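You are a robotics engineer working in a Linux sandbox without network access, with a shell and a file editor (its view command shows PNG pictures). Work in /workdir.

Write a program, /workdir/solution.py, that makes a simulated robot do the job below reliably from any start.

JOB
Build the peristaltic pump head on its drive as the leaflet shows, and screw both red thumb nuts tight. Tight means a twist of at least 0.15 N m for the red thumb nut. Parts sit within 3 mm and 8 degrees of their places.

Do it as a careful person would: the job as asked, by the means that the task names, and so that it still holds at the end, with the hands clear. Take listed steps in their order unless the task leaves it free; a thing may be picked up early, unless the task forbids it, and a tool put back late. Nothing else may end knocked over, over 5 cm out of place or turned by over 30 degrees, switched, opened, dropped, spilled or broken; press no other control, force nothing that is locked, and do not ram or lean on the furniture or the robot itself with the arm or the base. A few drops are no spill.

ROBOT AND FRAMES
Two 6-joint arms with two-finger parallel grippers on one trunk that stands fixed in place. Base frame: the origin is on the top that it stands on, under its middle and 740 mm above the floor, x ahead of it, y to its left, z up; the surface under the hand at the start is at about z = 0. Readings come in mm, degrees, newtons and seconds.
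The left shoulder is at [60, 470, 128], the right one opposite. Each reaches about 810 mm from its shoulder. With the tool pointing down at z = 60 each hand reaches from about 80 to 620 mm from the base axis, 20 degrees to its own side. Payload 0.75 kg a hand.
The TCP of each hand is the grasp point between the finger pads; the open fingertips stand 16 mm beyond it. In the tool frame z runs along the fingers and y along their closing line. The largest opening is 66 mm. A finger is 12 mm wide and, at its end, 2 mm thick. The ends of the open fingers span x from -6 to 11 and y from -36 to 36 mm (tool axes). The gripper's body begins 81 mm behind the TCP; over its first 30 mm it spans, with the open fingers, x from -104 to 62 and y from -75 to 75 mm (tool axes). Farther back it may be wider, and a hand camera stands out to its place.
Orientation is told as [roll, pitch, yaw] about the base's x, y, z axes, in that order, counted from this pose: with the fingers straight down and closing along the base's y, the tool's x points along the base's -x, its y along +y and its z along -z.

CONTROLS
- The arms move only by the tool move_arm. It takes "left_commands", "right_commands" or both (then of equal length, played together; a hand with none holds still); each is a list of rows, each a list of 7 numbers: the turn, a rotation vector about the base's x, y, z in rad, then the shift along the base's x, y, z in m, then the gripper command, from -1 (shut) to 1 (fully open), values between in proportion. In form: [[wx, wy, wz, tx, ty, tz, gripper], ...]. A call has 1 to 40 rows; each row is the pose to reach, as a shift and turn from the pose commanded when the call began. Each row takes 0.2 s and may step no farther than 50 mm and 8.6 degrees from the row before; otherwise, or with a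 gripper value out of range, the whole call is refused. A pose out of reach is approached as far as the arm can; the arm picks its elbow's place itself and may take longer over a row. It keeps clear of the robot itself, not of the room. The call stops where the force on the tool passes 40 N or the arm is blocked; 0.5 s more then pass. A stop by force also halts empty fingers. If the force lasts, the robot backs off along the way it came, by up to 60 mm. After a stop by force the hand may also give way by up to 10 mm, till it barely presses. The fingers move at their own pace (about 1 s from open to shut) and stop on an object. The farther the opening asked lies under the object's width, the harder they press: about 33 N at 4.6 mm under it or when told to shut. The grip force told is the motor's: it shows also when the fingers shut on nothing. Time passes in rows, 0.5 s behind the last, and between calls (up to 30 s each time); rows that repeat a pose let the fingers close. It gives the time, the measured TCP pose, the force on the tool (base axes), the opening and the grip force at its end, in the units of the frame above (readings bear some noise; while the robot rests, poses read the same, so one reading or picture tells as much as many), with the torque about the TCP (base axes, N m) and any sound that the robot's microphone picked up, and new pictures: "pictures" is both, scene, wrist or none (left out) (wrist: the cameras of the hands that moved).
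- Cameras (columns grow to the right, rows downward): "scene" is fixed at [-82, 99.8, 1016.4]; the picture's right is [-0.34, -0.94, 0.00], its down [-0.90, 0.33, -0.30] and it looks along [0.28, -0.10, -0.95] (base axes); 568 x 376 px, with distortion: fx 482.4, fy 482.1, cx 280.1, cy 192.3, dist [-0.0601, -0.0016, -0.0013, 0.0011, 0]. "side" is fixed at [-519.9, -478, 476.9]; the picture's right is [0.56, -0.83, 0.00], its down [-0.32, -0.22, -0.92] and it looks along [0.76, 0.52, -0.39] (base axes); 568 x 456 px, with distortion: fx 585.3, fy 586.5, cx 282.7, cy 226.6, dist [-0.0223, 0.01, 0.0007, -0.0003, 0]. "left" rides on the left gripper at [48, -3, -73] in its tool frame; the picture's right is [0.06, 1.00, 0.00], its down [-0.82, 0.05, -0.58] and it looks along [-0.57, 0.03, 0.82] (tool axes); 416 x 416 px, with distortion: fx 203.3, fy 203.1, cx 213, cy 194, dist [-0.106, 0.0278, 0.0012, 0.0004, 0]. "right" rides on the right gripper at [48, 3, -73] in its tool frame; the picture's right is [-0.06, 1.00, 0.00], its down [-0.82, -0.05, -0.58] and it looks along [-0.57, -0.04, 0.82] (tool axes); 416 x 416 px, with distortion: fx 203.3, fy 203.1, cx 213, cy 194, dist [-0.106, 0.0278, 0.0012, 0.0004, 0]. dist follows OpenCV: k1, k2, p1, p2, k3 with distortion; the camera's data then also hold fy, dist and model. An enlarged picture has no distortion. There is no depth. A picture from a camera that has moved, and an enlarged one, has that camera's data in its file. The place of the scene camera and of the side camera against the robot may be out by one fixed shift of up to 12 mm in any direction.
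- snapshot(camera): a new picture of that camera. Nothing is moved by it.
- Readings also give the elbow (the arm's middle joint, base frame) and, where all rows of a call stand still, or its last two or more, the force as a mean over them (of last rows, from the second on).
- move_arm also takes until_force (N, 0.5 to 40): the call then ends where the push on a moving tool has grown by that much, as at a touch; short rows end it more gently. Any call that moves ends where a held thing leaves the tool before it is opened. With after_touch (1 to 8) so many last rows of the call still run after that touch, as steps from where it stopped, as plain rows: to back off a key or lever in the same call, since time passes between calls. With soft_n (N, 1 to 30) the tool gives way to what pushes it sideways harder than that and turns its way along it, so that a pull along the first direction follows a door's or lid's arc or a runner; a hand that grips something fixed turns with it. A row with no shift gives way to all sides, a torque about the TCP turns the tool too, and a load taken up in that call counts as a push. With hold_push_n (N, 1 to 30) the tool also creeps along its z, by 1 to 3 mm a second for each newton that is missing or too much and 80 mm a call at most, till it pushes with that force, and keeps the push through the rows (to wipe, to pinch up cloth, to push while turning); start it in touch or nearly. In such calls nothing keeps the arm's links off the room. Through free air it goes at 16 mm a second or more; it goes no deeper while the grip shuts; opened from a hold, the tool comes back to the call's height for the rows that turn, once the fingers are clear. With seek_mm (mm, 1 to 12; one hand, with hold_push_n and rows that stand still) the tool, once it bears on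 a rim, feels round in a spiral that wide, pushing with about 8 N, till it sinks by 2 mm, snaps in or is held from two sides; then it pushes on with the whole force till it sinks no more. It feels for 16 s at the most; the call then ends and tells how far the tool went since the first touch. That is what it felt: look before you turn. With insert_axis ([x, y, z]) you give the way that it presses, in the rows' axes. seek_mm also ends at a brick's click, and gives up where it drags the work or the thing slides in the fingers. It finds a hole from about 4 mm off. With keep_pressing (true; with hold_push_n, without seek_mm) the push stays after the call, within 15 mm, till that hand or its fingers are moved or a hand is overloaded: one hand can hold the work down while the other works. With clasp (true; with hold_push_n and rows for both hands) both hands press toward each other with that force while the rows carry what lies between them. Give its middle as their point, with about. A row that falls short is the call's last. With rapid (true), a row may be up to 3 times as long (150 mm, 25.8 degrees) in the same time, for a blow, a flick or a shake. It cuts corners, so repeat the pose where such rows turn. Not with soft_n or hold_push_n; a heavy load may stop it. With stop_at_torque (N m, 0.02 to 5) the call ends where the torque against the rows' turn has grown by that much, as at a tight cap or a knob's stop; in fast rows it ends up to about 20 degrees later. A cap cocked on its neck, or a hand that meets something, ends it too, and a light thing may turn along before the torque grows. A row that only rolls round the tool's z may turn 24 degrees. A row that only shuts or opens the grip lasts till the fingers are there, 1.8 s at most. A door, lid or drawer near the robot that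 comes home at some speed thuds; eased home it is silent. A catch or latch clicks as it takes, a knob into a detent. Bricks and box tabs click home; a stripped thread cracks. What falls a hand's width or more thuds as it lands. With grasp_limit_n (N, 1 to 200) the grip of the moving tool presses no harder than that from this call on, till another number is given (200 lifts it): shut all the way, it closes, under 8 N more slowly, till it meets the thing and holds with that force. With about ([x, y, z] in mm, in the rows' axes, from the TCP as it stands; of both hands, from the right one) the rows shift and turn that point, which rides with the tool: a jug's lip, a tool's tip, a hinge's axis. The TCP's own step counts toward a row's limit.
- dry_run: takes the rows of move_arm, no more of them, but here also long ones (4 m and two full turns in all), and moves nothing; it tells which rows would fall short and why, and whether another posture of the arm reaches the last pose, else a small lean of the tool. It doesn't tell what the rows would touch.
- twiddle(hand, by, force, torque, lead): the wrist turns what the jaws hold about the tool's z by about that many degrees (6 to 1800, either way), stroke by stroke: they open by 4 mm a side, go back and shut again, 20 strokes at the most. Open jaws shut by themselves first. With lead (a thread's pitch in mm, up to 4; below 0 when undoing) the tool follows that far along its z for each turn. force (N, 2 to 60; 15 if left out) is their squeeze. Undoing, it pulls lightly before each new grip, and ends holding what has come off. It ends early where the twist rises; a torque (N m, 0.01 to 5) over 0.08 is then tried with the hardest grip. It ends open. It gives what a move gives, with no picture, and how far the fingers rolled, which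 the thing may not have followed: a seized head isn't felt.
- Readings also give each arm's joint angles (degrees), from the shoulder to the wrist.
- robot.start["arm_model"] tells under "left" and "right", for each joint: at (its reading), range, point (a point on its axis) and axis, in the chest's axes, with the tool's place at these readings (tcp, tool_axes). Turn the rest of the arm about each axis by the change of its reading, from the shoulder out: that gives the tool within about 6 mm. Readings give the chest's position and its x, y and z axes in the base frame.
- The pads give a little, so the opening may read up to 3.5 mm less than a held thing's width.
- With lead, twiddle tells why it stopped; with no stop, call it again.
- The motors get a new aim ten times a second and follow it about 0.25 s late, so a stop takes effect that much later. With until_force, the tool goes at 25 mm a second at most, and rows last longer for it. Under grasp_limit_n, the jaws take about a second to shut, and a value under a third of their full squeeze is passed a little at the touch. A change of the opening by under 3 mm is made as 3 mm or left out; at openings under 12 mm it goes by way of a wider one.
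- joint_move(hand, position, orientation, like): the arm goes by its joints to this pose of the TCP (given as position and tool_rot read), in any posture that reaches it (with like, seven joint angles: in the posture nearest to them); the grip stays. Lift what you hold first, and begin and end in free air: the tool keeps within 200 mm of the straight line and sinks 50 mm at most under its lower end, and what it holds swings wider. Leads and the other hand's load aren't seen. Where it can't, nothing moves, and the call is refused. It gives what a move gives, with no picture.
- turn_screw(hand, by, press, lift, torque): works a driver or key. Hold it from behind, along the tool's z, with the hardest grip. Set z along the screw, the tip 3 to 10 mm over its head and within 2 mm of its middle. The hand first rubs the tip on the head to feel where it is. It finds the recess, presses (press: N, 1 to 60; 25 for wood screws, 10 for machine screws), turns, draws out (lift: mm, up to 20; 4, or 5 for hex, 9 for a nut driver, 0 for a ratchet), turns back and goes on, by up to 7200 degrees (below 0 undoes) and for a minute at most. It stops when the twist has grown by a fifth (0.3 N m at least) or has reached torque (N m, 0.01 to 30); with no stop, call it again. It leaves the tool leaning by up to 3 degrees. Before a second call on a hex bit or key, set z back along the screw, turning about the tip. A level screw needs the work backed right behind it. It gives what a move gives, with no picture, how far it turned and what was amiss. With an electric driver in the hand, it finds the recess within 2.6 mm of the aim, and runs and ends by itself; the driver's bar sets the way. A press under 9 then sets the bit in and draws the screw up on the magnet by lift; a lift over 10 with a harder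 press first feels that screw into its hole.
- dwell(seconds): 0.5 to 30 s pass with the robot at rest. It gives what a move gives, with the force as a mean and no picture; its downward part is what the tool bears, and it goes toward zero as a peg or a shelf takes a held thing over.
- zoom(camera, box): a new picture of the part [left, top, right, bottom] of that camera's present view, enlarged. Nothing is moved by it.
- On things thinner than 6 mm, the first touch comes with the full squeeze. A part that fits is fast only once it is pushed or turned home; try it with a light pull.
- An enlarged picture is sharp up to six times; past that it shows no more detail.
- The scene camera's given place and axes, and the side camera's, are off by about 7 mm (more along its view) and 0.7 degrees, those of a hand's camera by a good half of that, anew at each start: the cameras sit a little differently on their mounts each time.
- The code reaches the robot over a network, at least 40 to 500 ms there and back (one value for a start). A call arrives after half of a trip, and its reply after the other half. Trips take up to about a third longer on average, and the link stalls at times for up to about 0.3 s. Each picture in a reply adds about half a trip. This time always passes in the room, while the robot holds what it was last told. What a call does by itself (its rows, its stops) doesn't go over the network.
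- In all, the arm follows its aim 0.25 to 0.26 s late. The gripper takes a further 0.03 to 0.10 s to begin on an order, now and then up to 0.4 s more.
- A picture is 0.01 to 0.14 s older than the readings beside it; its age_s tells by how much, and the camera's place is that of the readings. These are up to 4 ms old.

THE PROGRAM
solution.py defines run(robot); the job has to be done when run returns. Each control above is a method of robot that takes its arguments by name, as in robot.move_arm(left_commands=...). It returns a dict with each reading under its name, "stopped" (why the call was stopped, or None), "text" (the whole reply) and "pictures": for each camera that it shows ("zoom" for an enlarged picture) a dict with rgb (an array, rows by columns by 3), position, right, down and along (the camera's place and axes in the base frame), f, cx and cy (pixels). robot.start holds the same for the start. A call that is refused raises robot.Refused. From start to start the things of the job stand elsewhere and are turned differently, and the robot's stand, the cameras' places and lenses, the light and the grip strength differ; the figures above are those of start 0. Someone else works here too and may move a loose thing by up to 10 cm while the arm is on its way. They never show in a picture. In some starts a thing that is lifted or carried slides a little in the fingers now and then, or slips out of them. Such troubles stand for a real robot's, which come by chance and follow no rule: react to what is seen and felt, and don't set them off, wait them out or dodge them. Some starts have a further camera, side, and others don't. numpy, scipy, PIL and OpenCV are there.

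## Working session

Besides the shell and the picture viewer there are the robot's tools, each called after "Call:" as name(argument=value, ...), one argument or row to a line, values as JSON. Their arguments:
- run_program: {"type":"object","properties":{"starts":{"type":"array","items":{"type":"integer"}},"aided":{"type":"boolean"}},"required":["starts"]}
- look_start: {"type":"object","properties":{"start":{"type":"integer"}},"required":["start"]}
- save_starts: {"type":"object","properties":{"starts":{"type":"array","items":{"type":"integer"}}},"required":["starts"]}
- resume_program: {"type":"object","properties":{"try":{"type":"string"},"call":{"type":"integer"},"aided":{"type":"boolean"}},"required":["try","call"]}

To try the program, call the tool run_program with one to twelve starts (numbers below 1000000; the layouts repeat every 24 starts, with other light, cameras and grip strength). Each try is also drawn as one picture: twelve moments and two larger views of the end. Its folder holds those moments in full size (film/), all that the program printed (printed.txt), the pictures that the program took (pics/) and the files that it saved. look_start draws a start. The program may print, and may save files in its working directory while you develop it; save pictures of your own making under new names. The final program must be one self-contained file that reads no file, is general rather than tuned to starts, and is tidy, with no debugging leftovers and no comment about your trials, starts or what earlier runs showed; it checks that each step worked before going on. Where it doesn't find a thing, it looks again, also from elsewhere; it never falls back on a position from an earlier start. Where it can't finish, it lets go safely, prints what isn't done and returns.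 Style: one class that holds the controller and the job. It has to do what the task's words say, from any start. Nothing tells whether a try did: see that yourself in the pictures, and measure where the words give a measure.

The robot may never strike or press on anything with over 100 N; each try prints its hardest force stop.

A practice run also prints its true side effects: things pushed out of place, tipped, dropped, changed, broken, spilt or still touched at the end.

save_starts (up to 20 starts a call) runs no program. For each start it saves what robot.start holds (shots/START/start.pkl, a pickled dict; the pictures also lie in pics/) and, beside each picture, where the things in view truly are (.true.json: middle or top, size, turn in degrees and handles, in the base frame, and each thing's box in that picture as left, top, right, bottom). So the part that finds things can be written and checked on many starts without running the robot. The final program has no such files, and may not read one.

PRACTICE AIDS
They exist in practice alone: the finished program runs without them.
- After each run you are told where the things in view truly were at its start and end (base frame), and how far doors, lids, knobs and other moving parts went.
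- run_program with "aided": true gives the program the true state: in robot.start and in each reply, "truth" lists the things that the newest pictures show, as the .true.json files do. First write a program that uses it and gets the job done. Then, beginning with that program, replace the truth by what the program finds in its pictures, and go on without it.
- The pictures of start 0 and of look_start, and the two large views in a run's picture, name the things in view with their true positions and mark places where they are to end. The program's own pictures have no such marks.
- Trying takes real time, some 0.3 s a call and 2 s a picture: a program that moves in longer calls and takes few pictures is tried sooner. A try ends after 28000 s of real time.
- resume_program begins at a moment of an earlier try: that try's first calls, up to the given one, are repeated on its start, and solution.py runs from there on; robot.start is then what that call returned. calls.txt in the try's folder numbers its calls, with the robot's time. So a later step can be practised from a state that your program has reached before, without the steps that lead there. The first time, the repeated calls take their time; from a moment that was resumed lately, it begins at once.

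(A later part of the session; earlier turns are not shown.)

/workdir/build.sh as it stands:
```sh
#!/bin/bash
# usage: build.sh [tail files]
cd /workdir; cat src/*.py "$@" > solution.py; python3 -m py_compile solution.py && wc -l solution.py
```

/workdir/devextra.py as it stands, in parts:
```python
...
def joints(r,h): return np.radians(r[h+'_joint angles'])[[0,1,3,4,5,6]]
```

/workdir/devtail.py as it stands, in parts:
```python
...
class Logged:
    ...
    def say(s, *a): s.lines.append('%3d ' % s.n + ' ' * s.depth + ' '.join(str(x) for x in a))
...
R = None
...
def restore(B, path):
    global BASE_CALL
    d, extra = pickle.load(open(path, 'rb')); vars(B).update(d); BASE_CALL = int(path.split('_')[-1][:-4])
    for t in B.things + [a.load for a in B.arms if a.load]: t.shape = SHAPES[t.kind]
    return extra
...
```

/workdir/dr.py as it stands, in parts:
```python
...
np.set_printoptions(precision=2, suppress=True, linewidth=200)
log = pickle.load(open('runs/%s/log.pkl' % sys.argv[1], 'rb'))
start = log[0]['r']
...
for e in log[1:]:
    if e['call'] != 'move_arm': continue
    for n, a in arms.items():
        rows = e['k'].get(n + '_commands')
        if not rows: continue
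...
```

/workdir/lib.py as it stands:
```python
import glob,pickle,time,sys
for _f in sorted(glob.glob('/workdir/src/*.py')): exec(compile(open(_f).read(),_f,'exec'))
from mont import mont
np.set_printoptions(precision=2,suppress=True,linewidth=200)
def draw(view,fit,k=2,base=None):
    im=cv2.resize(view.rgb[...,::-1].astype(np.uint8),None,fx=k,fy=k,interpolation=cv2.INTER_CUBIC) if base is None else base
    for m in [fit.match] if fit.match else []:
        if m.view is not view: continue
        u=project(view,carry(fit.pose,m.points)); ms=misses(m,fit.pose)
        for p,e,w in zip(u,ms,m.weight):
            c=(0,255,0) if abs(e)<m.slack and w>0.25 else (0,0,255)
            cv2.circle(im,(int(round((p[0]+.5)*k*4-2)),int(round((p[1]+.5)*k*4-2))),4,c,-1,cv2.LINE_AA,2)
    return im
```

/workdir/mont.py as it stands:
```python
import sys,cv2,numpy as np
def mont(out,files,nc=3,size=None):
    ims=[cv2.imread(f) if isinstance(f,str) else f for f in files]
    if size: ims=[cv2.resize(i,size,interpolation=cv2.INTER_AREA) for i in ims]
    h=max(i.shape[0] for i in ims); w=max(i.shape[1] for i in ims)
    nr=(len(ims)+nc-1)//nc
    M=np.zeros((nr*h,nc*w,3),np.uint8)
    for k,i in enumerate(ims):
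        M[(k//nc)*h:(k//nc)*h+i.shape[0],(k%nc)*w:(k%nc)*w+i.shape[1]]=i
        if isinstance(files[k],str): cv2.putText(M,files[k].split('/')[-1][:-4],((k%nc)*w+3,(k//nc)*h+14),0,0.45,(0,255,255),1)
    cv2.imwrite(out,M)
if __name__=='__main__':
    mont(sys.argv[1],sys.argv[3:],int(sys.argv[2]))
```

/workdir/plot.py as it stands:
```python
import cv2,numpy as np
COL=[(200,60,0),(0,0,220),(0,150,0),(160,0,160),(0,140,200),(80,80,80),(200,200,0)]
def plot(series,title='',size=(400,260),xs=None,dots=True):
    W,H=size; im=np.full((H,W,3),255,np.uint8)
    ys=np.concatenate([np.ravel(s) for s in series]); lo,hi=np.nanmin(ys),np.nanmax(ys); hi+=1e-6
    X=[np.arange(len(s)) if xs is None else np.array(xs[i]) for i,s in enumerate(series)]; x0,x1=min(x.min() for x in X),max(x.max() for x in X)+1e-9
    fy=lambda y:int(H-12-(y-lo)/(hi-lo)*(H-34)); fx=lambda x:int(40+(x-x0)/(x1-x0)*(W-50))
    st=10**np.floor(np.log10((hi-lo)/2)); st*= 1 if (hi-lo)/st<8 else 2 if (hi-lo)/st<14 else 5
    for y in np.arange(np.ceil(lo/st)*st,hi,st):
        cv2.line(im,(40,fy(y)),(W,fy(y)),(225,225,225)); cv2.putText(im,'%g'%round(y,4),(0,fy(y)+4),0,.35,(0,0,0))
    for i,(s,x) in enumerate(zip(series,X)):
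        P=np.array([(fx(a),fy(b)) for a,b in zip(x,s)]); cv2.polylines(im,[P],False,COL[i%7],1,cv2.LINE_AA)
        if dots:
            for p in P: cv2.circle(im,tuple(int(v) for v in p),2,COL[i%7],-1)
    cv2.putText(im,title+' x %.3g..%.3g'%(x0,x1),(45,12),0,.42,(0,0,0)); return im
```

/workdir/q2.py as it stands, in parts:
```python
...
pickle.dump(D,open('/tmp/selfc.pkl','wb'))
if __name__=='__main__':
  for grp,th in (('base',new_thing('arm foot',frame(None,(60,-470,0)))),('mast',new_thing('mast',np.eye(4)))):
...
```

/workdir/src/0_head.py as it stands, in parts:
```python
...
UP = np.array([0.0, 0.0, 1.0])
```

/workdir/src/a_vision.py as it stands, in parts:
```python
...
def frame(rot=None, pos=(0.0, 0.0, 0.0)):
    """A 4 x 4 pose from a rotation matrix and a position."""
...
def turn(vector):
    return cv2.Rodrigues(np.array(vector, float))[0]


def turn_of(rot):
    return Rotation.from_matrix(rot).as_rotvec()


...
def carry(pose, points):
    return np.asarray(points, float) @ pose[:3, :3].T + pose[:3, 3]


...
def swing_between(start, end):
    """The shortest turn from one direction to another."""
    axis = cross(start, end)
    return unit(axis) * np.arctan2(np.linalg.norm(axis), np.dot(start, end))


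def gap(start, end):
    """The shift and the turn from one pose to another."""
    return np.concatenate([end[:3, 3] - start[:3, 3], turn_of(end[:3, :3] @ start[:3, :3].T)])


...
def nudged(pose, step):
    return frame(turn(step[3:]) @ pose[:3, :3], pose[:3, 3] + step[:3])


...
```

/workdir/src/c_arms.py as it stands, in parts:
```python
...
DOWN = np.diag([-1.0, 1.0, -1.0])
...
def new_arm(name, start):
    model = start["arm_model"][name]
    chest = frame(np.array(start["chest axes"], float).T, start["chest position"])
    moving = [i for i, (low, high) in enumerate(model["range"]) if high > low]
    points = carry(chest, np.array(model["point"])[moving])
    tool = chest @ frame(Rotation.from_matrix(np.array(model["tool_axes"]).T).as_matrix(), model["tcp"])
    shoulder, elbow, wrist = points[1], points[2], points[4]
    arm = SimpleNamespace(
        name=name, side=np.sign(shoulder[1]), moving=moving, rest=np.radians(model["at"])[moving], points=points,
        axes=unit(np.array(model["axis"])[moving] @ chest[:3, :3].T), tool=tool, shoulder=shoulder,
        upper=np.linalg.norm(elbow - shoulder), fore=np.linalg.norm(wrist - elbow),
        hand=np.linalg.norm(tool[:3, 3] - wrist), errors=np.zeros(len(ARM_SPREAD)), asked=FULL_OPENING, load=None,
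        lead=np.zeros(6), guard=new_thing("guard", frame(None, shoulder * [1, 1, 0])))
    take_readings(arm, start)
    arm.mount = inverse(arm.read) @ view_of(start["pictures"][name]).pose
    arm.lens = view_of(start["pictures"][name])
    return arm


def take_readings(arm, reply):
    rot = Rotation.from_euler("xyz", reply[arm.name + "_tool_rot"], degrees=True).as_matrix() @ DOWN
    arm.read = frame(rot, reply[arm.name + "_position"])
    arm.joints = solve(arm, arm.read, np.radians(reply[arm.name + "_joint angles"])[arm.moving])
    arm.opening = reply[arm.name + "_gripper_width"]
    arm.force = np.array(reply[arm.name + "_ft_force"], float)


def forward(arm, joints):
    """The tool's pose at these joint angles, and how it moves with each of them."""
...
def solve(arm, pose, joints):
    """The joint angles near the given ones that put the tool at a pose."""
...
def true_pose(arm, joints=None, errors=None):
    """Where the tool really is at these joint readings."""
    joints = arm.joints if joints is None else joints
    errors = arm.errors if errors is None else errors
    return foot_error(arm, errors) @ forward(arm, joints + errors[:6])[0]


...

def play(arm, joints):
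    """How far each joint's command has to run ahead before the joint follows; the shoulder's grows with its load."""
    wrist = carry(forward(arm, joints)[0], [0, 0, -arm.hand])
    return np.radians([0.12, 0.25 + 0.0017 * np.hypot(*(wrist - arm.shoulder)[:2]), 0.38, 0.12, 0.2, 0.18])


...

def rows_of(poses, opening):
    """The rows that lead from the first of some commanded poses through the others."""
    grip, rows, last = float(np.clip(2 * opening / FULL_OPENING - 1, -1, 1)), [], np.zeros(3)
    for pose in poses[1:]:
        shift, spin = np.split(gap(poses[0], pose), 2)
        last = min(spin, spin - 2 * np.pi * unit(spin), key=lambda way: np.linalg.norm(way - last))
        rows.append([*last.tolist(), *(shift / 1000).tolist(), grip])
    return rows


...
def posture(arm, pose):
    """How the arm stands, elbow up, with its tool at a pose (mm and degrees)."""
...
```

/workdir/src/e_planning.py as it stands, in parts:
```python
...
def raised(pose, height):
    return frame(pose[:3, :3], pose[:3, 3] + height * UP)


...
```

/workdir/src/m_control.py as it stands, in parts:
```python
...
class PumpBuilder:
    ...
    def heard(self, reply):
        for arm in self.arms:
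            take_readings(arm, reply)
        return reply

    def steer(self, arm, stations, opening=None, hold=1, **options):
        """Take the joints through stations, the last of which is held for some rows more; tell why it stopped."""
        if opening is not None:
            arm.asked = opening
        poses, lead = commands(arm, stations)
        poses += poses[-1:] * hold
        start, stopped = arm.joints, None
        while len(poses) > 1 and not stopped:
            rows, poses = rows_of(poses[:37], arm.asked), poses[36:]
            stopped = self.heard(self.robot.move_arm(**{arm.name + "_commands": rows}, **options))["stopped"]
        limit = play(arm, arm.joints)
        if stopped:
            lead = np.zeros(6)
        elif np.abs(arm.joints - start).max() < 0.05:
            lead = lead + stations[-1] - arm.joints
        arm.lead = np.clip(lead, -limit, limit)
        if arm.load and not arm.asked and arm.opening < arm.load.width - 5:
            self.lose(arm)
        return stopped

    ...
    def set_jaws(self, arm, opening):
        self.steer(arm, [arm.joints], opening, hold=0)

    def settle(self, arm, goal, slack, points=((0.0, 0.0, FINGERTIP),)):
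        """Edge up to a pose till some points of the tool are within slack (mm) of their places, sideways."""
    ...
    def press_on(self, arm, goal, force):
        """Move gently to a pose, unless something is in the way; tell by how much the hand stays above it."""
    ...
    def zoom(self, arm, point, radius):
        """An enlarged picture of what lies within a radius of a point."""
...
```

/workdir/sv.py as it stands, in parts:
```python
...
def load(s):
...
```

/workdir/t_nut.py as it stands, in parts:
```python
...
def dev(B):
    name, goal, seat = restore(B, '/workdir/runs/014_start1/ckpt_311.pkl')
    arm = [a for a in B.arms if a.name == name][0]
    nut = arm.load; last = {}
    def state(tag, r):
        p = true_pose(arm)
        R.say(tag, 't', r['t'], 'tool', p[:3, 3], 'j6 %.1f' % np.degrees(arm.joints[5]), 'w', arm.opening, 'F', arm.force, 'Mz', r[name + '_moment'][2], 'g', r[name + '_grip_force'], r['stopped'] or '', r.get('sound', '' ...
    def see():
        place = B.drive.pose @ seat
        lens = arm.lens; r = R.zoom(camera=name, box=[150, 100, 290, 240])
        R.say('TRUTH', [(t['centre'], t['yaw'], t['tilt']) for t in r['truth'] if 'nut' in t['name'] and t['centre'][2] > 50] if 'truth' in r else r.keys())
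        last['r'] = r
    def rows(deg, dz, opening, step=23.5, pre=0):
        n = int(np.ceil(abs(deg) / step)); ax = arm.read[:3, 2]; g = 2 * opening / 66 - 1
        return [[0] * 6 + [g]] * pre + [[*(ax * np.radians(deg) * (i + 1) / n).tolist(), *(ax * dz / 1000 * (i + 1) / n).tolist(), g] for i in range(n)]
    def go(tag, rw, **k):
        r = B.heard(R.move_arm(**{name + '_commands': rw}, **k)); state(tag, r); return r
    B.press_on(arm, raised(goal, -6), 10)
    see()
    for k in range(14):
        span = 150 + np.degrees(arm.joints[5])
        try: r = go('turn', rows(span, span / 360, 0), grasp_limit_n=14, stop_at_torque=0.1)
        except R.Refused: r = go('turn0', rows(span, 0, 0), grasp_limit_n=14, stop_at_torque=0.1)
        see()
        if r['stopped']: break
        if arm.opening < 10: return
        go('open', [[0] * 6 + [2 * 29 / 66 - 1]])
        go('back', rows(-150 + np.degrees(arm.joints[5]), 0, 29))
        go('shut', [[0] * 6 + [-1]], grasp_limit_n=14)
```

```bash
cd /workdir && cat > dr2.py <<'E'
import sys, pickle, numpy as np
from lib import *
from plot import plot
np.set_printoptions(precision=2, suppress=True, linewidth=200)
def series(run, n):
    log = pickle.load(open('runs/%s/log.pkl' % run, 'rb'))
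    a = new_arm(n, log[0]['r']); cmd = a.read.copy(); out = []
    for e in log[1:]:
        if e['call'] != 'move_arm': continue
        rows = e['k'].get(n + '_commands')
        if not rows: continue
        if e['r']['stopped']: break
        before = a.joints.copy(); take_readings(a, e['r'])
        r = np.array(rows[-1]); cmd = nudged(cmd, np.concatenate([r[3:6] * 1000, r[:3]]))
        J = forward(a, a.joints)[1]
        tau = J[:3].T @ a.force / 1000 + J[3:].T @ np.array(e['r'][n + '_moment'])
        out.append(SimpleNamespace(n=e['n'], q=a.joints.copy(), cmd=cmd, tau=tau, moved=a.joints - before, J=J, read=a.read, w=a.opening))
    return a, out
if __name__ == '__main__':
  ims = []
  for run, n in (('014_start1', 'right'), ('014_start6', 'left')):
    a, S = series(run, n)
    def leads(x): return np.array([np.degrees(np.linalg.solve(s.J, gap(s.read, frame(s.cmd[:3, :3] @ turn(x[3:6] / 57.3), s.cmd[:3, 3] + x[:3])))) for s in S])
    T = np.array([s.tau for s in S])
    def res(x): return (leads(x) + T * x[6:12] - x[12:18]).ravel()
    r = least_squares(res, np.zeros(18), loss='soft_l1', f_scale=0.1)
    print(run, n, len(S), 'offset', r.x[:6], 'deg/Nm', r.x[6:12], 'bias', r.x[12:], 'resid', np.median(np.abs(r.fun.reshape(-1, 6)), axis=0) * 1.48, 'lead sd', leads(r.x).std(0))
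    L = leads(r.x)
    row = []
    for j in range(6):
        im = np.full((240, 240, 3), 255, np.uint8); x, y = -T[:, j], L[:, j]
        for u, v in zip((x - x.min()) / np.ptp(x), (y - y.min()) / np.ptp(y)): cv2.circle(im, (int(10 + 220 * u), int(230 - 210 * v)), 2, (200, 0, 0), -1)
        cv2.putText(im, 'j%d t%.2f..%.2f l%.1f..%.1f' % (j + 1, x.min(), x.max(), y.min(), y.max()), (2, 12), 0, .42, (0, 0, 0)); row.append(im)
    ims.append(np.hstack(row))
  cv2.imwrite('/tmp/a.png', np.vstack(ims))
E
OMP_NUM_THREADS=1 python3 dr2.py
```

```text
014_start1 right 127 offset [-0.42 -0.01  7.76 -0.66 -0.87 -1.19] deg/Nm [ 0.24  0.18  0.18  0.21 -0.08  0.4 ] bias [ 0.01 -0.83 -0.45 -0.04  0.15 -1.18] resid [0.14 0.9  0.26 0.19 0.25 0.26] lead sd [0.16 1.03 0.4  0.18 0.29 0.25]
014_start6 left 115 offset [-1.69  1.55  6.39  0.5  -0.43 -1.86] deg/Nm [0.17 0.33 0.17 0.08 0.03 0.65] bias [-0.03 -0.68 -0.49  0.06  0.07  1.67] resid [0.14 0.72 0.28 0.17 0.33 0.25] lead sd [0.19 1.03 0.39 0.18 0.31 0.26]
```

View /tmp/a.png

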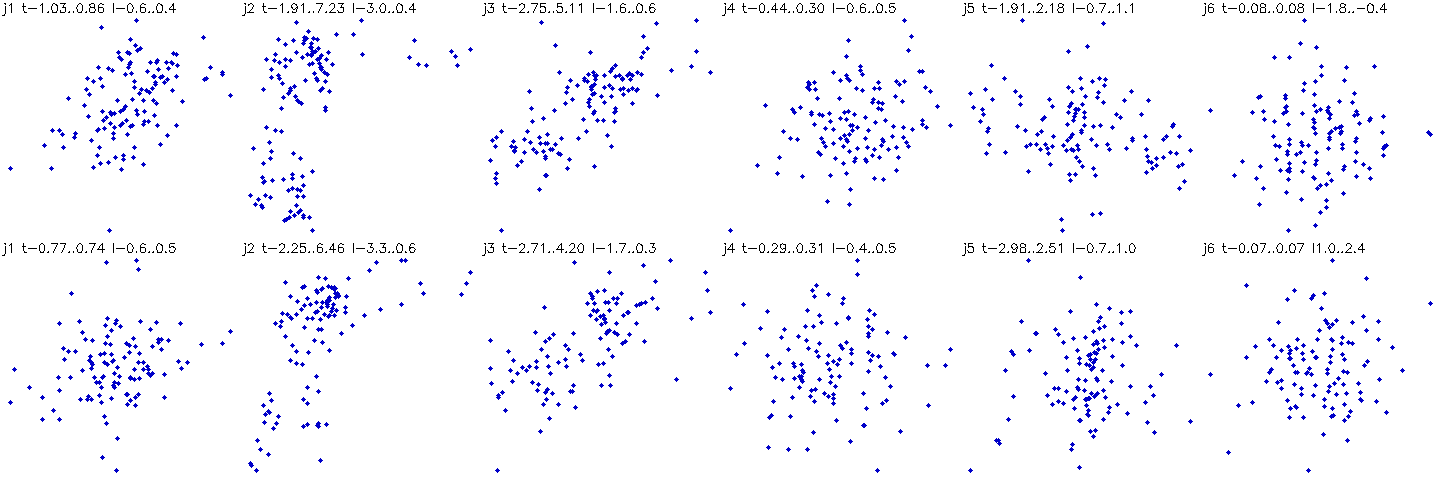

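```bash
cd /workdir && cat > dr3.py <<'E'
import sys, pickle, numpy as np
from lib import *
np.set_printoptions(precision=2, suppress=True, linewidth=200)
def series(run, n):
    log = pickle.load(open('runs/%s/log.pkl' % run, 'rb'))
    a = new_arm(n, log[0]['r']); cmd = a.read.copy(); out = []; first = a.read.copy()
    for e in log[1:]:
        if e['call'] != 'move_arm': continue
        rows = e['k'].get(n + '_commands')
        if not rows: continue
        if e['r']['stopped']: break
        before = a.joints.copy(); take_readings(a, e['r'])
        c0, q, path = cmd, before, []
        for r in np.array(rows):
            cmd = nudged(c0, np.concatenate([r[3:6] * 1000, r[:3]])); q = solve(a, cmd, q)
            P, J = forward(a, q); Ji = np.linalg.inv(J); Ji[:, 3:] = Ji[:, 3:] @ P[:3, :3]
            wrist = carry(P, [0, 0, -a.hand])
            path.append((np.degrees(q), Ji * [57.3, 57.3, 57.3, 1, 1, 1], np.hypot(*(wrist - a.shoulder)[:2]) / 1000, np.hypot(*(wrist - posture(a, P).elbow)[:2]) / 1000))
        out.append(SimpleNamespace(n=e['n'], q0=np.degrees(before), q=np.degrees(a.joints), path=path[-12:], long=len(path) > 12, J=forward(a, a.joints)[1], k=e['k'], fz=a.force[2]))
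    return a, out, first
def predict(s, off, p):
    q = s.q0
    for i, (c, Ji, r, r2) in enumerate(s.path):
        c = c + Ji @ off
        D = np.array([p[0], p[1] + p[2] * r, p[3] + p[4] * r2, p[5], p[6], p[7]])
        c = c + np.array([0, p[8] + p[9] * r, p[10], 0, 0, 0])
        q = np.clip(q, c - D, c + D)
    return q
data = [series(*k) for k in (('014_start1', 'right'), ('014_start1', 'left'), ('014_start6', 'left'), ('014_start6', 'right'))]
data = [(a, [s for s in S if s.fz < 7], f) for a, S, f in data]
def res(x): return np.concatenate([np.concatenate([predict(s, x[11 + 6 * i:17 + 6 * i], x[:11]) - s.q for s in S]) for i, (a, S, f) in enumerate(data)] + [x[11:] * np.tile([.05, .05, .05, .3, .3, .3], 4), x[8:11] * .05])
x0 = np.concatenate([[.12, .25, 1.7, .38, 0, .12, .2, .18, 0, 0, 0], np.zeros(24)])
r = least_squares(res, x0, loss='soft_l1', f_scale=0.15, max_nfev=25)
print('p', r.x[:11])
for i, (a, S, f) in enumerate(data):
    off = r.x[11 + 6 * i:17 + 6 * i]
    E = np.array([predict(s, off, r.x[:11]) - s.q for s in S]); C = np.array([s.J @ np.radians(e) for s, e in zip(S, E)])
    big = np.array([np.abs(s.q - s.q0).max() > 10 for s in S])
    print(len(S), 'off', off, 'start rot', np.degrees(turn_of(f[:3, :3] @ DOWN)), f[:3, 3], '\n  joint rms', np.sqrt((E ** 2).mean(0)), 'cart rms small', np.sqrt((C[~big, :3] ** 2).mean(0)), 'big', np.sqrt((C[big, :3] ** 2).mean(0)), 'max', np.abs(C[:, :3]).max(0))
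E
OMP_NUM_THREADS=1 python3 dr3.py
```

```text
p [ 0.15  0.28  1.88  0.44 -0.3   0.13  0.21  0.18 -0.12  3.15  0.33]
119 off [-0.5  -0.17  6.51 -0.67 -0.83  0.02] start rot [-0.4  0.4  0.1] [ 347.1 -233.9  242. ] 
  joint rms [0.1  0.21 0.19 0.14 0.21 0.18] cart rms small [0.55 0.67 1.39] big [0.52 0.36 3.03] max [1.77 2.57 9.65]
30 off [-0.93  1.12  9.6   0.99 -0.72  0.07] start rot [ 0.5  0.5 -0.1] [337.6 107.7 240.3] 
  joint rms [0.13 0.22 0.16 0.16 0.21 0.24] cart rms small [0.5  0.43 0.74] big [0.6  0.82 2.66] max [1.61 1.84 8.22]
106 off [-1.98  1.94  5.66  0.51 -0.44 -0.14] start rot [ 0.4  0.3 -0.1] [275.1 223.5 320.1] 
  joint rms [0.16 0.2  0.25 0.15 0.21 0.21] cart rms small [0.65 0.65 1.03] big [1.43 0.82 1.79] max [3.73 1.92 5.37]
19 off [-1.07 -1.59 12.29 -1.3  -0.7   0.01] start rot [-0.7  0.4  0.1] [289.7 -11.9 239.5] 
  joint rms [0.16 0.2  0.24 0.12 0.14 0.22] cart rms small [0.32 0.44 0.83] big [1.04 0.97 0.82] max [2.19 2.84 1.73]
```

```bash
cd /workdir && cat > dr4.py <<'E'
import sys, pickle, numpy as np
from lib import *
np.set_printoptions(precision=2, suppress=True, linewidth=200)
def series(run, n):
    log = pickle.load(open('runs/%s/log.pkl' % run, 'rb'))
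    a = new_arm(n, log[0]['r']); cmd = a.read.copy(); out = []; first = a.read.copy()
    for e in log[1:]:
        if e['call'] != 'move_arm': continue
        rows = e['k'].get(n + '_commands')
        if not rows: continue
        if e['r']['stopped']: break
        before = a.joints.copy(); take_readings(a, e['r'])
        c0, q, path = cmd, before, []
        for r in np.array(rows):
            cmd = nudged(c0, np.concatenate([r[3:6] * 1000, r[:3]])); q = solve(a, cmd, q)
            P, J = forward(a, q); Ji = np.linalg.inv(J); Ji[:, 3:] = Ji[:, 3:] @ P[:3, :3]
            wrist = carry(P, [0, 0, -a.hand]); el = posture(a, P).elbow
            path.append((np.degrees(q), Ji * [57.3, 57.3, 57.3, 1, 1, 1], np.hypot(*(wrist - a.shoulder)[:2]) / 1000, np.hypot(*(wrist - el)[:2]) / 1000, (wrist[2] - el[2]) / 1000))
        out.append(SimpleNamespace(n=e['n'], q0=np.degrees(before), q=np.degrees(a.joints), path=path[-8:], J=forward(a, a.joints)[1], k=e['k'], fz=a.force[2]))
    return a, out, first
def model(p, r, r2):
    return np.array([p[0], p[1] + p[2] * r, p[3], p[4], p[5], p[6]]), np.array([0, p[7] + p[8] * r, p[9] + p[10] * r2, 0, 0, 0])
def walk(S, first, p, g, margin):
    off = np.concatenate([np.zeros(3), np.degrees(turn_of(first[:3, :3].T @ DOWN))]); E = []
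    for s in S:
        q = s.q0
        for c, Ji, r, r2, _ in s.path:
            D, sag = model(p, r, r2); c = c + Ji @ off + sag; q = np.clip(q, c - D, c + D)
        e = s.q - q; E.append(e)
        fix = g * e; lead = c + fix - s.q
        fix += np.clip(lead, -D - margin, D + margin) - lead
        if s.fz < 7: off = off + np.linalg.solve(Ji, fix)
    return np.array(E)
data = [series(*k) for k in (('014_start1', 'right'), ('014_start1', 'left'), ('014_start6', 'left'), ('014_start6', 'right'))]
big = np.concatenate([[np.abs(s.q - s.q0).max() > 10 for s in S] for a, S, f in data]); ok = np.concatenate([[s.fz < 7 and i > 1 for i, s in enumerate(S)] for a, S, f in data])
Js = np.concatenate([[s.J for s in S] for a, S, f in data])
def cart(p, g, m): return np.einsum('nij,nj->ni', Js, np.radians(np.vstack([walk(S, f, p, g, m) for a, S, f in data])))
def rep(tag, p, g, m):
    C = cart(p, g, m); print(tag, g, m, 'small', np.sqrt((C[ok & ~big, :3] ** 2).mean(0)), 'big', np.sqrt((C[ok & big, :3] ** 2).mean(0)), 'rot', 57.3 * np.sqrt((C[ok, 3:] ** 2).mean(0)))
p0 = np.array([.12, .25, 1.7, .38, .12, .2, .18, 0, 0, 0, 0]); rep('now', p0, 1, 0)
p = np.array([.15, .28, 1.88, .38, .13, .21, .18, -.12, 3.15, .33, 0])
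r = least_squares(lambda p: np.concatenate([(cart(p, .3, .3)[ok] * [1, 1, .5, 120, 120, 120]).ravel(), .3 * p[7:]]), p, loss='soft_l1', max_nfev=12); p = r.x; print(p)
for g, m in ((1, 0), (.5, 0), (.5, .3), (.3, .1), (.3, .3), (.3, 1), (.2, .3), (.1, .3), (0, .3), (0, .15)): rep('sag', p, g, m)
E
OMP_NUM_THREADS=1 python3 dr4.py
```

```text
now 1 0 small [0.7  0.81 2.04] big [1.43 2.33 6.87] rot [0.64 0.54 0.21]
[ 0.13  0.26  1.92  0.35  0.1   0.16  0.19 -0.15  3.16  0.19  0.71]
sag 1 0 small [0.7  0.74 1.88] big [1.1  1.09 2.61] rot [0.27 0.18 0.2 ]
sag 0.5 0 small [0.67 0.72 1.56] big [1.07 1.08 2.56] rot [0.25 0.17 0.19]
sag 0.5 0.3 small [0.62 0.64 1.47] big [0.99 0.91 2.48] rot [0.24 0.16 0.17]
sag 0.3 0.1 small [0.64 0.72 1.44] big [1.07 1.   2.47] rot [0.24 0.16 0.18]
sag 0.3 0.3 small [0.6  0.63 1.35] big [1.02 0.88 2.43] rot [0.23 0.16 0.16]
sag 0.3 1 small [0.6  0.6  1.36] big [1.05 0.89 2.61] rot [0.24 0.16 0.16]
sag 0.2 0.3 small [0.61 0.63 1.31] big [1.07 0.91 2.43] rot [0.23 0.16 0.17]
sag 0.1 0.3 small [0.64 0.67 1.3 ] big [1.15 0.95 2.46] rot [0.24 0.17 0.18]
sag 0 0.3 small [0.74 0.85 1.45] big [1.3  1.09 2.5 ] rot [0.26 0.19 0.2 ]
sag 0 0.15 small [0.68 0.85 1.47] big [1.28 1.05 2.52] rot [0.26 0.18 0.19]
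```

```bash
cd /workdir && python3 - <<'E'
s=open('src/c_arms.py').read()
a=s.index("def play(arm, joints):"); b=s.index("def rows_of(")
s=s[:a]+'''def give(arm, joints):
    """How far each joint sags past its aim, and how far the aim has to run ahead before the joint follows."""
    reach = np.hypot(*(carry(forward(arm, joints)[0], [0, 0, -arm.hand]) - arm.shoulder)[:2])
    return np.radians([[0.0, 0.00316 * reach - 0.15, 0.37, 0.0, 0.0, 0.0], [0.13, 0.26 + 0.00192 * reach, 0.35, 0.1, 0.16, 0.19]])


def commands(arm, stations):
    """The commanded poses that take the joints through stations, from the present one on; the last aim; and
    where friction will let the joints come to rest."""
    lead, last, resting = arm.lead, arm.joints, arm.joints
    before = last + lead - give(arm, last)[0]
    poses = [forward(arm, before)[0]]
    for joints in stations:
        sag, play = give(arm, joints)
        lead, last = np.clip(lead + 8 * (joints - last), -play, play), joints
        aim, resting = last + lead - sag, np.clip(resting, last + lead - play, last + lead + play)
        step = gap(poses[-1], forward(arm, aim)[0])
        stride = 0.4 if np.abs(aim - before)[:5].max() < 1e-6 else 0.135
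        count = 1 + int(max(np.linalg.norm(step[:3]) / 44, np.linalg.norm(step[3:]) / stride))
        poses += [forward(arm, between)[0] for between in np.linspace(before, aim, count + 1)[1:]]
        before = aim
    return poses, last + lead, resting


'''+s[b:]
open('src/c_arms.py','w').write(s)
s=open('src/m_control.py').read()
a=s.index("        poses, lead = commands(arm, stations)"); b=s.index("        if arm.load and not arm.asked")
s=s[:a]+'''        poses, aim, resting = commands(arm, stations)
        poses += poses[-1:] * hold
        stopped = None
        while len(poses) > 1 and not stopped:
            rows, poses = rows_of(poses[:37], arm.asked), poses[36:]
            stopped = self.heard(self.robot.move_arm(**{arm.name + "_commands": rows}, **options))["stopped"]
        sag, play = give(arm, arm.joints)
        lead = sag if stopped else aim - 0.3 * resting - 0.7 * arm.joints
        arm.lead = np.clip(lead, -play - 0.005, play + 0.005)
'''+s[b:]
open('src/m_control.py','w').write(s)
s=open('src/c_arms.py').read()
s=s.replace("""    take_readings(arm, start)
    arm.mount =""","""    take_readings(arm, start)
    arm.lead = np.minimum(*give(arm, arm.joints))
    arm.mount =""").replace("        lead=np.zeros(6), guard=","        guard=")
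open('src/c_arms.py','w').write(s)
E
cat > t_nut.py <<'E'
RESUME = True
def dev(B):
    name, goal, seat = restore(B, '/workdir/runs/014_start1/ckpt_311.pkl')
    arm = [a for a in B.arms if a.name == name][0]
    def see():
        r = R.zoom(camera=name, box=[150, 100, 290, 240]); m = [e for e in R.log if e['call'] == 'move_arm'][-1]['r']
        R.say('TRUTH', [(t['centre'], t['yaw'], t['tilt']) for t in r['truth'] if 'nut' in t['name'] and t['centre'][2] > 50], 'tool', true_pose(arm)[:3, 3], 'j6 %.0f' % np.degrees(arm.joints[5]), 'Mz', m[name + '_moment'][2], 't', m['t'])
    def roll(to, **k): return B.steer(arm, [arm.joints, np.append(arm.joints[:5], np.radians(to))], hold=0, **k)
    B.press_on(arm, raised(goal, -6), 10); see()
    arm.load = None
    for k in range(12):
        stopped = roll(-150, grasp_limit_n=14, stop_at_torque=0.1)
        see()
        if stopped or arm.opening < 10: break
        B.set_jaws(arm, 29)
        roll(150)
        t = true_pose(arm); t[:2, 3] = goal[:2, 3]; t[2, 3] = goal[2, 3] - 5.5 - 0.8 * k
        t[:3, :3] = turn(swing_between(t[:3, 2], -UP)) @ t[:3, :3]
        B.settle(arm, t, 0.8)
        B.set_jaws(arm, 0)
E
./build.sh devtail.py t_nut.py
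```

```text
1700 solution.py
```

Call:
resume_program(
  try="014_start1",
  call=311,
  aided=true,
)

```text
start 1: the program ran to its end; ended at 490 s after 7 calls; force stops 0; side effects: none; picture: runs/018_start1/film.png
truly, at the start (base frame, mm): pump drive middle [247.0, -5.0, 58.0], turned 26.0 degrees; rotor middle [215.0, -365.0, 16.0], turned -124.0 degrees; rotor plate middle [202.0, -268.0, 22.0], turned -90.0 degrees; roller middle [90.0, -323.0, 10.0], turned 140.0 degrees; roller middle [283.0, -145.0, 10.0], turned -154.0 degrees; roller middle [116.0, -174.0, 10.0], turned -144.0 degrees; roller middle [94.0, 42.0, 10.0], turned 89.0 degrees; tube cassette middle [259.0, 295.0, 13.0], turned 41.0 degrees; red thumb nut middle [181.0, 175.0, 7.0], turned 104.0 degrees; red thumb nut middle [28.0, 210.0, 7.0], turned -43.0 degrees; pump head leaflet middle [505.0, 72.0, 133.0], turned -90.0 degrees; rotor rest middle [201.0, -224.0, 9.0], turned -90.0 degrees
truly, at the end (base frame, mm): pump drive middle [247.0, -5.0, 58.0], turned 26.0 degrees; rotor middle [253.0, -18.0, 85.0], turned 115.0 degrees; rotor plate middle [253.0, -17.0, 99.0], turned -155.0 degrees; roller middle [261.0, -36.0, 85.0], turned 6.0 degrees; roller middle [234.0, -26.0, 85.0], turned -144.0 degrees; roller middle [244.0, 2.0, 85.0], turned -50.0 degrees; roller middle [271.0, -9.0, 85.0], turned 52.0 degrees; tube cassette middle [247.0, -5.0, 79.0], turned 26.0 degrees; red thumb nut middle [225.0, 40.0, 105.0], turned -26.0 degrees; red thumb nut middle [28.0, 210.0, 7.0], turned -43.0 degrees; pump head leaflet middle [505.0, 72.0, 133.0], turned -90.0 degrees; rotor rest middle [201.0, -223.0, 9.0], turned -90.0 degrees
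           ~~~~~~~~~~~~^^
Refused: row 2 steps farther than a row can; nothing moved
```

```bash
cd /workdir; cut -c1-220 runs/018_start1/trace.txt | sed 's/  */ /g' | grep -v "mv 1 went" | head -70
```

```text
 0 >press_on L [223.5 39.4 117. ] 10
 1 mv 3 went [-0.2 -0.1 -6. ] off [-0.3 -0.4 2.1 -0.1 -0.3 0.1] F [ 2.1 -8.3 1.1] w 18.5 10 
 2 <press_on 0.9
 3 TRUTH [([225.0, 40.0, 106.0], 71.0, 1)] tool [223.1 39.2 117.9] j6 -53 Mz -0.03 t 484.1
 4 mv 2 went [-0. 0.3 -0.2] off [ 0.1 0.2 -0.2 -0. -0. 0.3] F [ 0.6 -2.6 0.3] w 18.8 14 0.1 
 5 TRUTH [([225.0, 40.0, 106.0], -26.0, 1)] tool [223.1 39.5 117.7] j6 -150 Mz -0.02 t 488.0
 7 REFUSED move_arm row 2 steps farther than a row can; nothing moved
 7 Traceback (most recent call last):
 File "solution.py", line 1675, in run
 try: dev(B)
 ~~~^^^
 File "solution.py", line 1696, in dev
 roll(150)
 ~~~~^^^^^
 File "solution.py", line 1688, in roll
 def roll(to, **k): return B.steer(arm, [arm.joints, np.append(arm.joints[:5], np.radians(to))], hold=0, **k)
 ~~~~~~~^^^^^^^^^^^^^^^^^^^^^^^^^^^^^^^^^^^^^^^^^^^^^^^^^^^^^^^^^^^^^^^^^^^^^^^^^^^
 File "solution.py", line 1641, in steer
 p0 = true_pose(arm); r = mv(self, arm, st, opening, hold, **o); p = true_pose(arm)
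 ~~^^^^^^^^^^^^^^^^^^^^^^^^^^^^^^^^^^^
 File "solution.py", line 1141, in steer
 stopped = self.heard(self.robot.move_arm(**{arm.name + "_commands": rows}, **options))["stopped"]
 ~~~~~~~~~~~~~~~~~~~^^^^^^^^^^^^^^^^^^^^^^^^^^^^^^^^^^^^^^^^^^^^^
 File "solution.py", line 1593, in g
 try: r = f(**k)
 ~^^^^^
 ~~~~~~~~~~~~^^
Refused: row 2 steps farther than a row can; nothing moved

 7 cpu 1
```

```bash
cd /workdir && python3 - <<'E'
s=open('src/c_arms.py').read()
s=s.replace("""        step = gap(poses[-1], forward(arm, aim)[0])
        stride = 0.4 if np.abs(aim - before)[:5].max() < 1e-6 else 0.135
        count = 1 + int(max(np.linalg.norm(step[:3]) / 44, np.linalg.norm(step[3:]) / stride))
""","""        shift, spin = np.split(gap(poses[-1], forward(arm, aim)[0]), 2)
        if np.abs(aim - before)[:5].max() < 1e-6:
            count = 1 + int(abs(aim - before)[5] / 0.4)
        else:
            count = 1 + int(max(np.linalg.norm(shift) / 44, np.linalg.norm(spin) / 0.135))
""")
open('src/c_arms.py','w').write(s)
E
./build.sh devtail.py t_nut.py
```

```text
1702 solution.py
```

Call:
resume_program(
  try="014_start1",
  call=311,
  aided=true,
)

```text
start 1: the program ran to its end; ended at 491 s after 7 calls; force stops 0; side effects: none; picture: runs/019_start1/film.png
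truly, at the start (base frame, mm): pump drive middle [247.0, -5.0, 58.0], turned 26.0 degrees; rotor middle [215.0, -365.0, 16.0], turned -124.0 degrees; rotor plate middle [202.0, -268.0, 22.0], turned -90.0 degrees; roller middle [90.0, -323.0, 10.0], turned 140.0 degrees; roller middle [283.0, -145.0, 10.0], turned -154.0 degrees; roller middle [116.0, -174.0, 10.0], turned -144.0 degrees; roller middle [94.0, 42.0, 10.0], turned 89.0 degrees; tube cassette middle [259.0, 295.0, 13.0], turned 41.0 degrees; red thumb nut middle [181.0, 175.0, 7.0], turned 104.0 degrees; red thumb nut middle [28.0, 210.0, 7.0], turned -43.0 degrees; pump head leaflet middle [505.0, 72.0, 133.0], turned -90.0 degrees; rotor rest middle [201.0, -224.0, 9.0], turned -90.0 degrees
truly, at the end (base frame, mm): pump drive middle [247.0, -5.0, 58.0], turned 26.0 degrees; rotor middle [253.0, -18.0, 85.0], turned 115.0 degrees; rotor plate middle [253.0, -17.0, 99.0], turned -155.0 degrees; roller middle [261.0, -36.0, 85.0], turned 6.0 degrees; roller middle [234.0, -26.0, 85.0], turned -144.0 degrees; roller middle [244.0, 2.0, 85.0], turned -50.0 degrees; roller middle [271.0, -9.0, 85.0], turned 52.0 degrees; tube cassette middle [247.0, -5.0, 79.0], turned 26.0 degrees; red thumb nut middle [225.0, 40.0, 105.0], turned -26.0 degrees; red thumb nut middle [28.0, 210.0, 7.0], turned -43.0 degrees; pump head leaflet middle [505.0, 72.0, 133.0], turned -90.0 degrees; rotor rest middle [201.0, -223.0, 9.0], turned -90.0 degrees
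           ~~~~~~~~~~~~^^
Refused: row 2 steps farther than a row can; nothing moved
```

```bash
cd /workdir; cut -c1-220 runs/019_start1/trace.txt | sed 's/  */ /g' | grep -v "mv 1 went" | head -70
```

```text
 0 >press_on L [223.5 39.4 117. ] 10
 1 mv 3 went [-0.2 -0.1 -6. ] off [-0.3 -0.4 2.1 -0.1 -0.3 0.1] F [ 2.1 -8.3 1.1] w 18.5 10 
 2 <press_on 0.9
 3 TRUTH [([225.0, 40.0, 106.0], 71.0, 1)] tool [223.1 39.2 117.9] j6 -53 Mz -0.03 t 484.1
 4 mv 2 went [-0. 0.3 -0.2] off [ 0.1 0.2 -0.2 -0. -0. 0.3] F [ 0.8 -2.7 0.4] w 18.8 14 0.1 
 5 TRUTH [([225.0, 40.0, 106.0], -26.0, 1)] tool [223.1 39.5 117.7] j6 -150 Mz -0.02 t 488.1
 7 REFUSED move_arm row 2 steps farther than a row can; nothing moved
 7 Traceback (most recent call last):
 File "solution.py", line 1677, in run
 try: dev(B)
 ~~~^^^
 File "solution.py", line 1698, in dev
 roll(150)
 ~~~~^^^^^
 File "solution.py", line 1690, in roll
 def roll(to, **k): return B.steer(arm, [arm.joints, np.append(arm.joints[:5], np.radians(to))], hold=0, **k)
 ~~~~~~~^^^^^^^^^^^^^^^^^^^^^^^^^^^^^^^^^^^^^^^^^^^^^^^^^^^^^^^^^^^^^^^^^^^^^^^^^^^
 File "solution.py", line 1643, in steer
 p0 = true_pose(arm); r = mv(self, arm, st, opening, hold, **o); p = true_pose(arm)
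 ~~^^^^^^^^^^^^^^^^^^^^^^^^^^^^^^^^^^^
 File "solution.py", line 1143, in steer
 stopped = self.heard(self.robot.move_arm(**{arm.name + "_commands": rows}, **options))["stopped"]
 ~~~~~~~~~~~~~~~~~~~^^^^^^^^^^^^^^^^^^^^^^^^^^^^^^^^^^^^^^^^^^^^^
 File "solution.py", line 1595, in g
 try: r = f(**k)
 ~^^^^^
 ~~~~~~~~~~~~^^
Refused: row 2 steps farther than a row can; nothing moved

 7 cpu 1
```

```bash
cd /workdir && python3 - <<'E'
import pickle, numpy as np
np.set_printoptions(precision=5,suppress=True,linewidth=200)
log=pickle.load(open('runs/019_start1/log.pkl','rb'))
for e in log:
    if e['call']=='move_arm' and e['n'] in (4,7): print(np.array(e['k']['left_commands'])[:5], e.get('r',{}).get('left_tool_rot'))
E
```

```text
[[ 0.00012 -0.00044 -0.00019 -0.00034 -0.00013  0.      -1.     ]
 [ 0.00751 -0.00852 -0.13038 -0.00035 -0.00013  0.      -1.     ]
 [ 0.0149  -0.01661 -0.26058 -0.00036 -0.00013  0.      -1.     ]
 [ 0.02228 -0.02469 -0.39077 -0.00037 -0.00012  0.      -1.     ]
 [ 0.02967 -0.03277 -0.52097 -0.00037 -0.00012  0.      -1.     ]] [-0.1, 3.8, 139.0]
[[-0.      -0.       0.       0.       0.       0.      -0.12121]
 [-0.03695  0.04038  0.65248  0.00001 -0.00004  0.      -0.12121]
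 [-0.0739   0.08075  1.30497  0.00004 -0.00007  0.00001 -0.12121]
 [-0.11085  0.12113  1.95745  0.00008 -0.00007  0.00001 -0.12121]
 [-0.1478   0.1615   2.60993  0.00012 -0.00005  0.00001 -0.12121]] None
```

```bash
cd /workdir && python3 - <<'E'
s=open('src/c_arms.py').read()
s=s.replace("[:5].max() < 1e-6:","[:5].max() < 1e-4:")
open('src/c_arms.py','w').write(s)
E
./build.sh devtail.py t_nut.py
```

```text
1702 solution.py
```

Call:
resume_program(
  try="014_start1",
  call=311,
  aided=true,
)

```text
start 1: the program ran to its end; ended at 592 s after 61 calls; force stops 0; side effects: pp nut0 is still touched; picture: runs/020_start1/film.png
truly, at the start (base frame, mm): pump drive middle [247.0, -5.0, 58.0], turned 26.0 degrees; rotor middle [215.0, -365.0, 16.0], turned -124.0 degrees; rotor plate middle [202.0, -268.0, 22.0], turned -90.0 degrees; roller middle [90.0, -323.0, 10.0], turned 140.0 degrees; roller middle [283.0, -145.0, 10.0], turned -154.0 degrees; roller middle [116.0, -174.0, 10.0], turned -144.0 degrees; roller middle [94.0, 42.0, 10.0], turned 89.0 degrees; tube cassette middle [259.0, 295.0, 13.0], turned 41.0 degrees; red thumb nut middle [181.0, 175.0, 7.0], turned 104.0 degrees; red thumb nut middle [28.0, 210.0, 7.0], turned -43.0 degrees; pump head leaflet middle [505.0, 72.0, 133.0], turned -90.0 degrees; rotor rest middle [201.0, -224.0, 9.0], turned -90.0 degrees
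truly, at the end (base frame, mm): pump drive middle [244.0, 2.0, 58.0], turned 27.0 degrees; rotor middle [251.0, -11.0, 85.0], turned 116.0 degrees; rotor plate middle [251.0, -11.0, 99.0], turned -154.0 degrees; roller middle [260.0, -30.0, 85.0], turned 8.0 degrees; roller middle [232.0, -20.0, 85.0], turned -142.0 degrees; roller middle [242.0, 8.0, 85.0], turned -48.0 degrees; roller middle [269.0, -2.0, 85.0], turned 54.0 degrees; tube cassette middle [244.0, 2.0, 79.0], turned 27.0 degrees; red thumb nut middle [221.0, 46.0, 99.0], turned 11.0 degrees; red thumb nut middle [28.0, 210.0, 7.0], turned -43.0 degrees; pump head leaflet middle [505.0, 72.0, 133.0], turned -90.0 degrees; rotor rest middle [201.0, -223.0, 9.0], turned -90.0 degrees
```

```bash
cd /workdir; cut -c1-220 runs/020_start1/trace.txt | sed 's/  */ /g' | grep -v "mv 1 went" | head -70
```

```text
 0 >press_on L [223.5 39.4 117. ] 10
 1 mv 3 went [-0.2 -0.1 -6. ] off [-0.3 -0.4 2.1 -0.1 -0.3 0.1] F [ 2.1 -8.3 1.1] w 18.5 10 
 2 <press_on 0.9
 3 TRUTH [([225.0, 40.0, 106.0], 71.0, 1)] tool [223.1 39.2 117.9] j6 -53 Mz -0.03 t 484.1
 4 mv 2 went [-0.6 0.2 -0.9] off [-0.5 0.1 -0.9 -0. -0. 0.5] F [ 0.7 -5.2 2.2] w 18.8 14 0.1 
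 5 TRUTH [([225.0, 40.0, 105.0], -26.0, 0)] tool [222.5 39.4 117. ] j6 -149 Mz 0.07 t 486.6
 7 mv 2 went [ 0.2 0.2 -0.6] off [ 0.1 0.1 -0.6 -0.1 0.2 -0.4] F [-0.1 0. -0.3] w 28.7 
 7 >settle L [223.5 39.4 117.5] 0.8
 11 mv 2 went [-0.4 -0. -0.9] off [-0.4 0. -0.9 0.3 0.1 0.7] F [-1. 2.1 4.4] w 18.8 14 0.1 
 12 TRUTH [([225.0, 40.0, 104.0], 36.0, 0)] tool [222.5 39.4 116. ] j6 -149 Mz 0.04 t 500.2
 14 mv 2 went [0.7 0.1 0.1] off [ 0.6 0. 0.1 -0. 0.1 -0.6] F [-0.9 1.6 0.1] w 29.0 
 14 >settle L [223.5 39.4 116.7] 0.8
 16 mv 2 went [-0.2 -0.1 -1.1] off [-0.2 -0.1 -1.1 0.2 0.1 0.6] F [-2. 3.3 1.7] w 18.8 14 0.1 
 17 TRUTH [([225.0, 40.0, 103.0], 97.0, 0)] tool [222.7 39.2 114.9] j6 -149 Mz 0.01 t 511.0
 19 mv 2 went [ 1.2 -0.5 0.2] off [ 1.2 -0.5 0.2 -0.2 0. -0.4] F [ 0.2 -1. 0.5] w 29.0 
 19 >settle L [223.5 39.4 115.9] 0.8
 23 mv 2 went [0.2 0.1 0.1] off [ 0.2 0.2 0.1 0. -0.1 0.8] F [-0.2 -2.3 -0.2] w 19.1 14 0.1 
 24 TRUTH [([225.0, 40.0, 102.0], 158.0, 0)] tool [223.2 38.8 118.4] j6 -149 Mz 0.01 t 523.8
 26 mv 2 went [ 0.4 -0.4 1.9] off [ 0.4 -0.4 1.9 -0.2 -0.2 -0.5] F [ 1. -4.8 -0.8] w 29.0 
 26 >settle L [223.5 39.4 115.1] 0.8
 30 mv 2 went [-0.1 -0.1 -0.6] off [-0.1 -0.1 -0.6 0.2 0.2 0.5] F [-3.3 6.5 1. ] w 19.1 14 0.1 
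 31 TRUTH [([225.0, 40.0, 102.0], -139.0, 0)] tool [222.8 39.4 114. ] j6 -150 Mz 0.03 t 536.8
 33 mv 2 went [ 1.2 -1.1 0.5] off [ 1.2 -1.1 0.5 -0.2 -0.1 -0.5] F [0. 1.8 0.6] w 29.0 
 33 >settle L [223.5 39.4 114.3] 0.8
 36 mv 2 went [-1.1 -0.8 -0.6] off [-1. -0.7 -0.6 -0.1 -0.2 0.4] F [ 0.8 -2.3 -0.9] w 18.8 14 0.1 
 37 TRUTH [([225.0, 40.0, 101.0], -83.0, 0)] tool [222.3 39.7 112. ] j6 -149 Mz 0.02 t 548.9
 39 mv 2 went [-0.2 0.6 0.1] off [-0.3 0.5 0.1 0.2 0.2 -0.5] F [ 0.8 -2.2 -0.1] w 28.7 
 39 >settle L [223.5 39.4 113.5] 0.8
 47 mv 2 went [-0.7 -0.4 -1.1] off [-0.6 -0.3 -1.1 0.1 -0.1 0.3] F [-1.5 1.6 3.7] w 18.8 14 0.1 
 48 TRUTH [([225.0, 40.0, 100.0], -24.0, 0)] tool [222.3 39.6 112.7] j6 -150 Mz 0.0 t 566.5
 50 mv 2 went [-0. 0.5 -0.3] off [-0.1 0.4 -0.3 0.1 0.2 -0.6] F [ 0.7 -0.9 1. ] w 29.0 
 50 >settle L [223.5 39.4 112.7] 0.8
 54 mv 2 went [ 0.6 0.4 -0.5] off [ 0.6 0.5 -0.5 0.1 -0.2 1. ] F [-0.3 2. -2.5] w 18.8 14 0.1 
 55 TRUTH [([225.0, 40.0, 99.0], 37.0, 0)] tool [223.5 38.6 112.6] j6 -149 Mz 0.07 t 579.1
 57 mv 2 went [-0.4 -0.7 1.3] off [-0.4 -0.8 1.3 -0.1 -0. -0.7] F [-0.7 2.5 -2. ] w 28.7 
 57 >settle L [223.5 39.4 111.9] 0.8
 60 mv 2 went [ 5.6 -4.7 2.4] off [ 5.7 -4.6 2.4 -1.5 -0.9 3.4] F [-1.4 -1.3 -1.4] w 0.0 14 0.1 w 15 (left hand): the held thing left the tool; the comma
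 61 TRUTH [([221.0, 46.0, 99.0], 11.0, 0)] tool [228.9 35.8 115.1] j6 -147 Mz 0.03 t 591.6
 61 cpu 2
```

```bash
cd /workdir
tail -8 runs/020_start1/calls.txt
cat > t_nut.py <<'E'
RESUME = True
def dev(B):
    name, goal, seat = restore(B, '/workdir/runs/014_start1/ckpt_311.pkl')
    arm = [a for a in B.arms if a.name == name][0]; arm.load = None; B.heard(R.start); arm.lead = np.zeros(6)
    def m(): return [e for e in R.log if e['call'] == 'move_arm'][-1]['r']
    def see():
        r = R.zoom(camera=name, box=[150, 100, 290, 240])
        R.say('TRUTH', [(t['centre'], t['yaw']) for t in r['truth'] if ('nut' in t['name'] or 'drive' in t['name']) and t['centre'][2] > 50])
    def roll(to, **k):
        r = B.steer(arm, [arm.joints, np.append(arm.joints[:5], np.radians(to))], hold=0, **k)
        R.say('ROLL %.1f -> %.1f' % (to, np.degrees(arm.joints[5])), 'M', m()[name + '_moment'], 'F', arm.force, 'w', arm.opening, 'g', m()[name + '_grip_force'], r or '', [l for l in m()['text'].split('\n') if not l.startswith(('left', 'right', 'chest', 't:'))]); return r
    def regrip(to, force):
        B.set_jaws(arm, 29); roll(to)
        t = true_pose(arm); t[:2, 3] = goal[:2, 3]; t[2, 3] = 110.5
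        t[:3, :3] = turn(swing_between(t[:3, 2], -UP)) @ t[:3, :3]
        B.settle(arm, t @ frame(None, (-2, 0, 0)), 0.6)
        B.steer(arm, [arm.joints], 0.0, hold=0, grasp_limit_n=force)
    regrip(60, 14); see()
    for a in range(54, -5, -6): roll(a)
    see()
    regrip(60, 200); see()
    for a in range(57, 20, -3):
        roll(a)
        if abs(m()[name + '_moment'][2]) > 0.45: break
    see()
    B.set_jaws(arm, 29); see()
E
./build.sh devtail.py t_nut.py
```

```text
365 579.1 s move_arm
366 579.4 s zoom
367 581.0 s move_arm
368 584.8 s move_arm
369 585.9 s move_arm
370 587.0 s move_arm
371 591.6 s move_arm
372 591.8 s zoom
1708 solution.py
```

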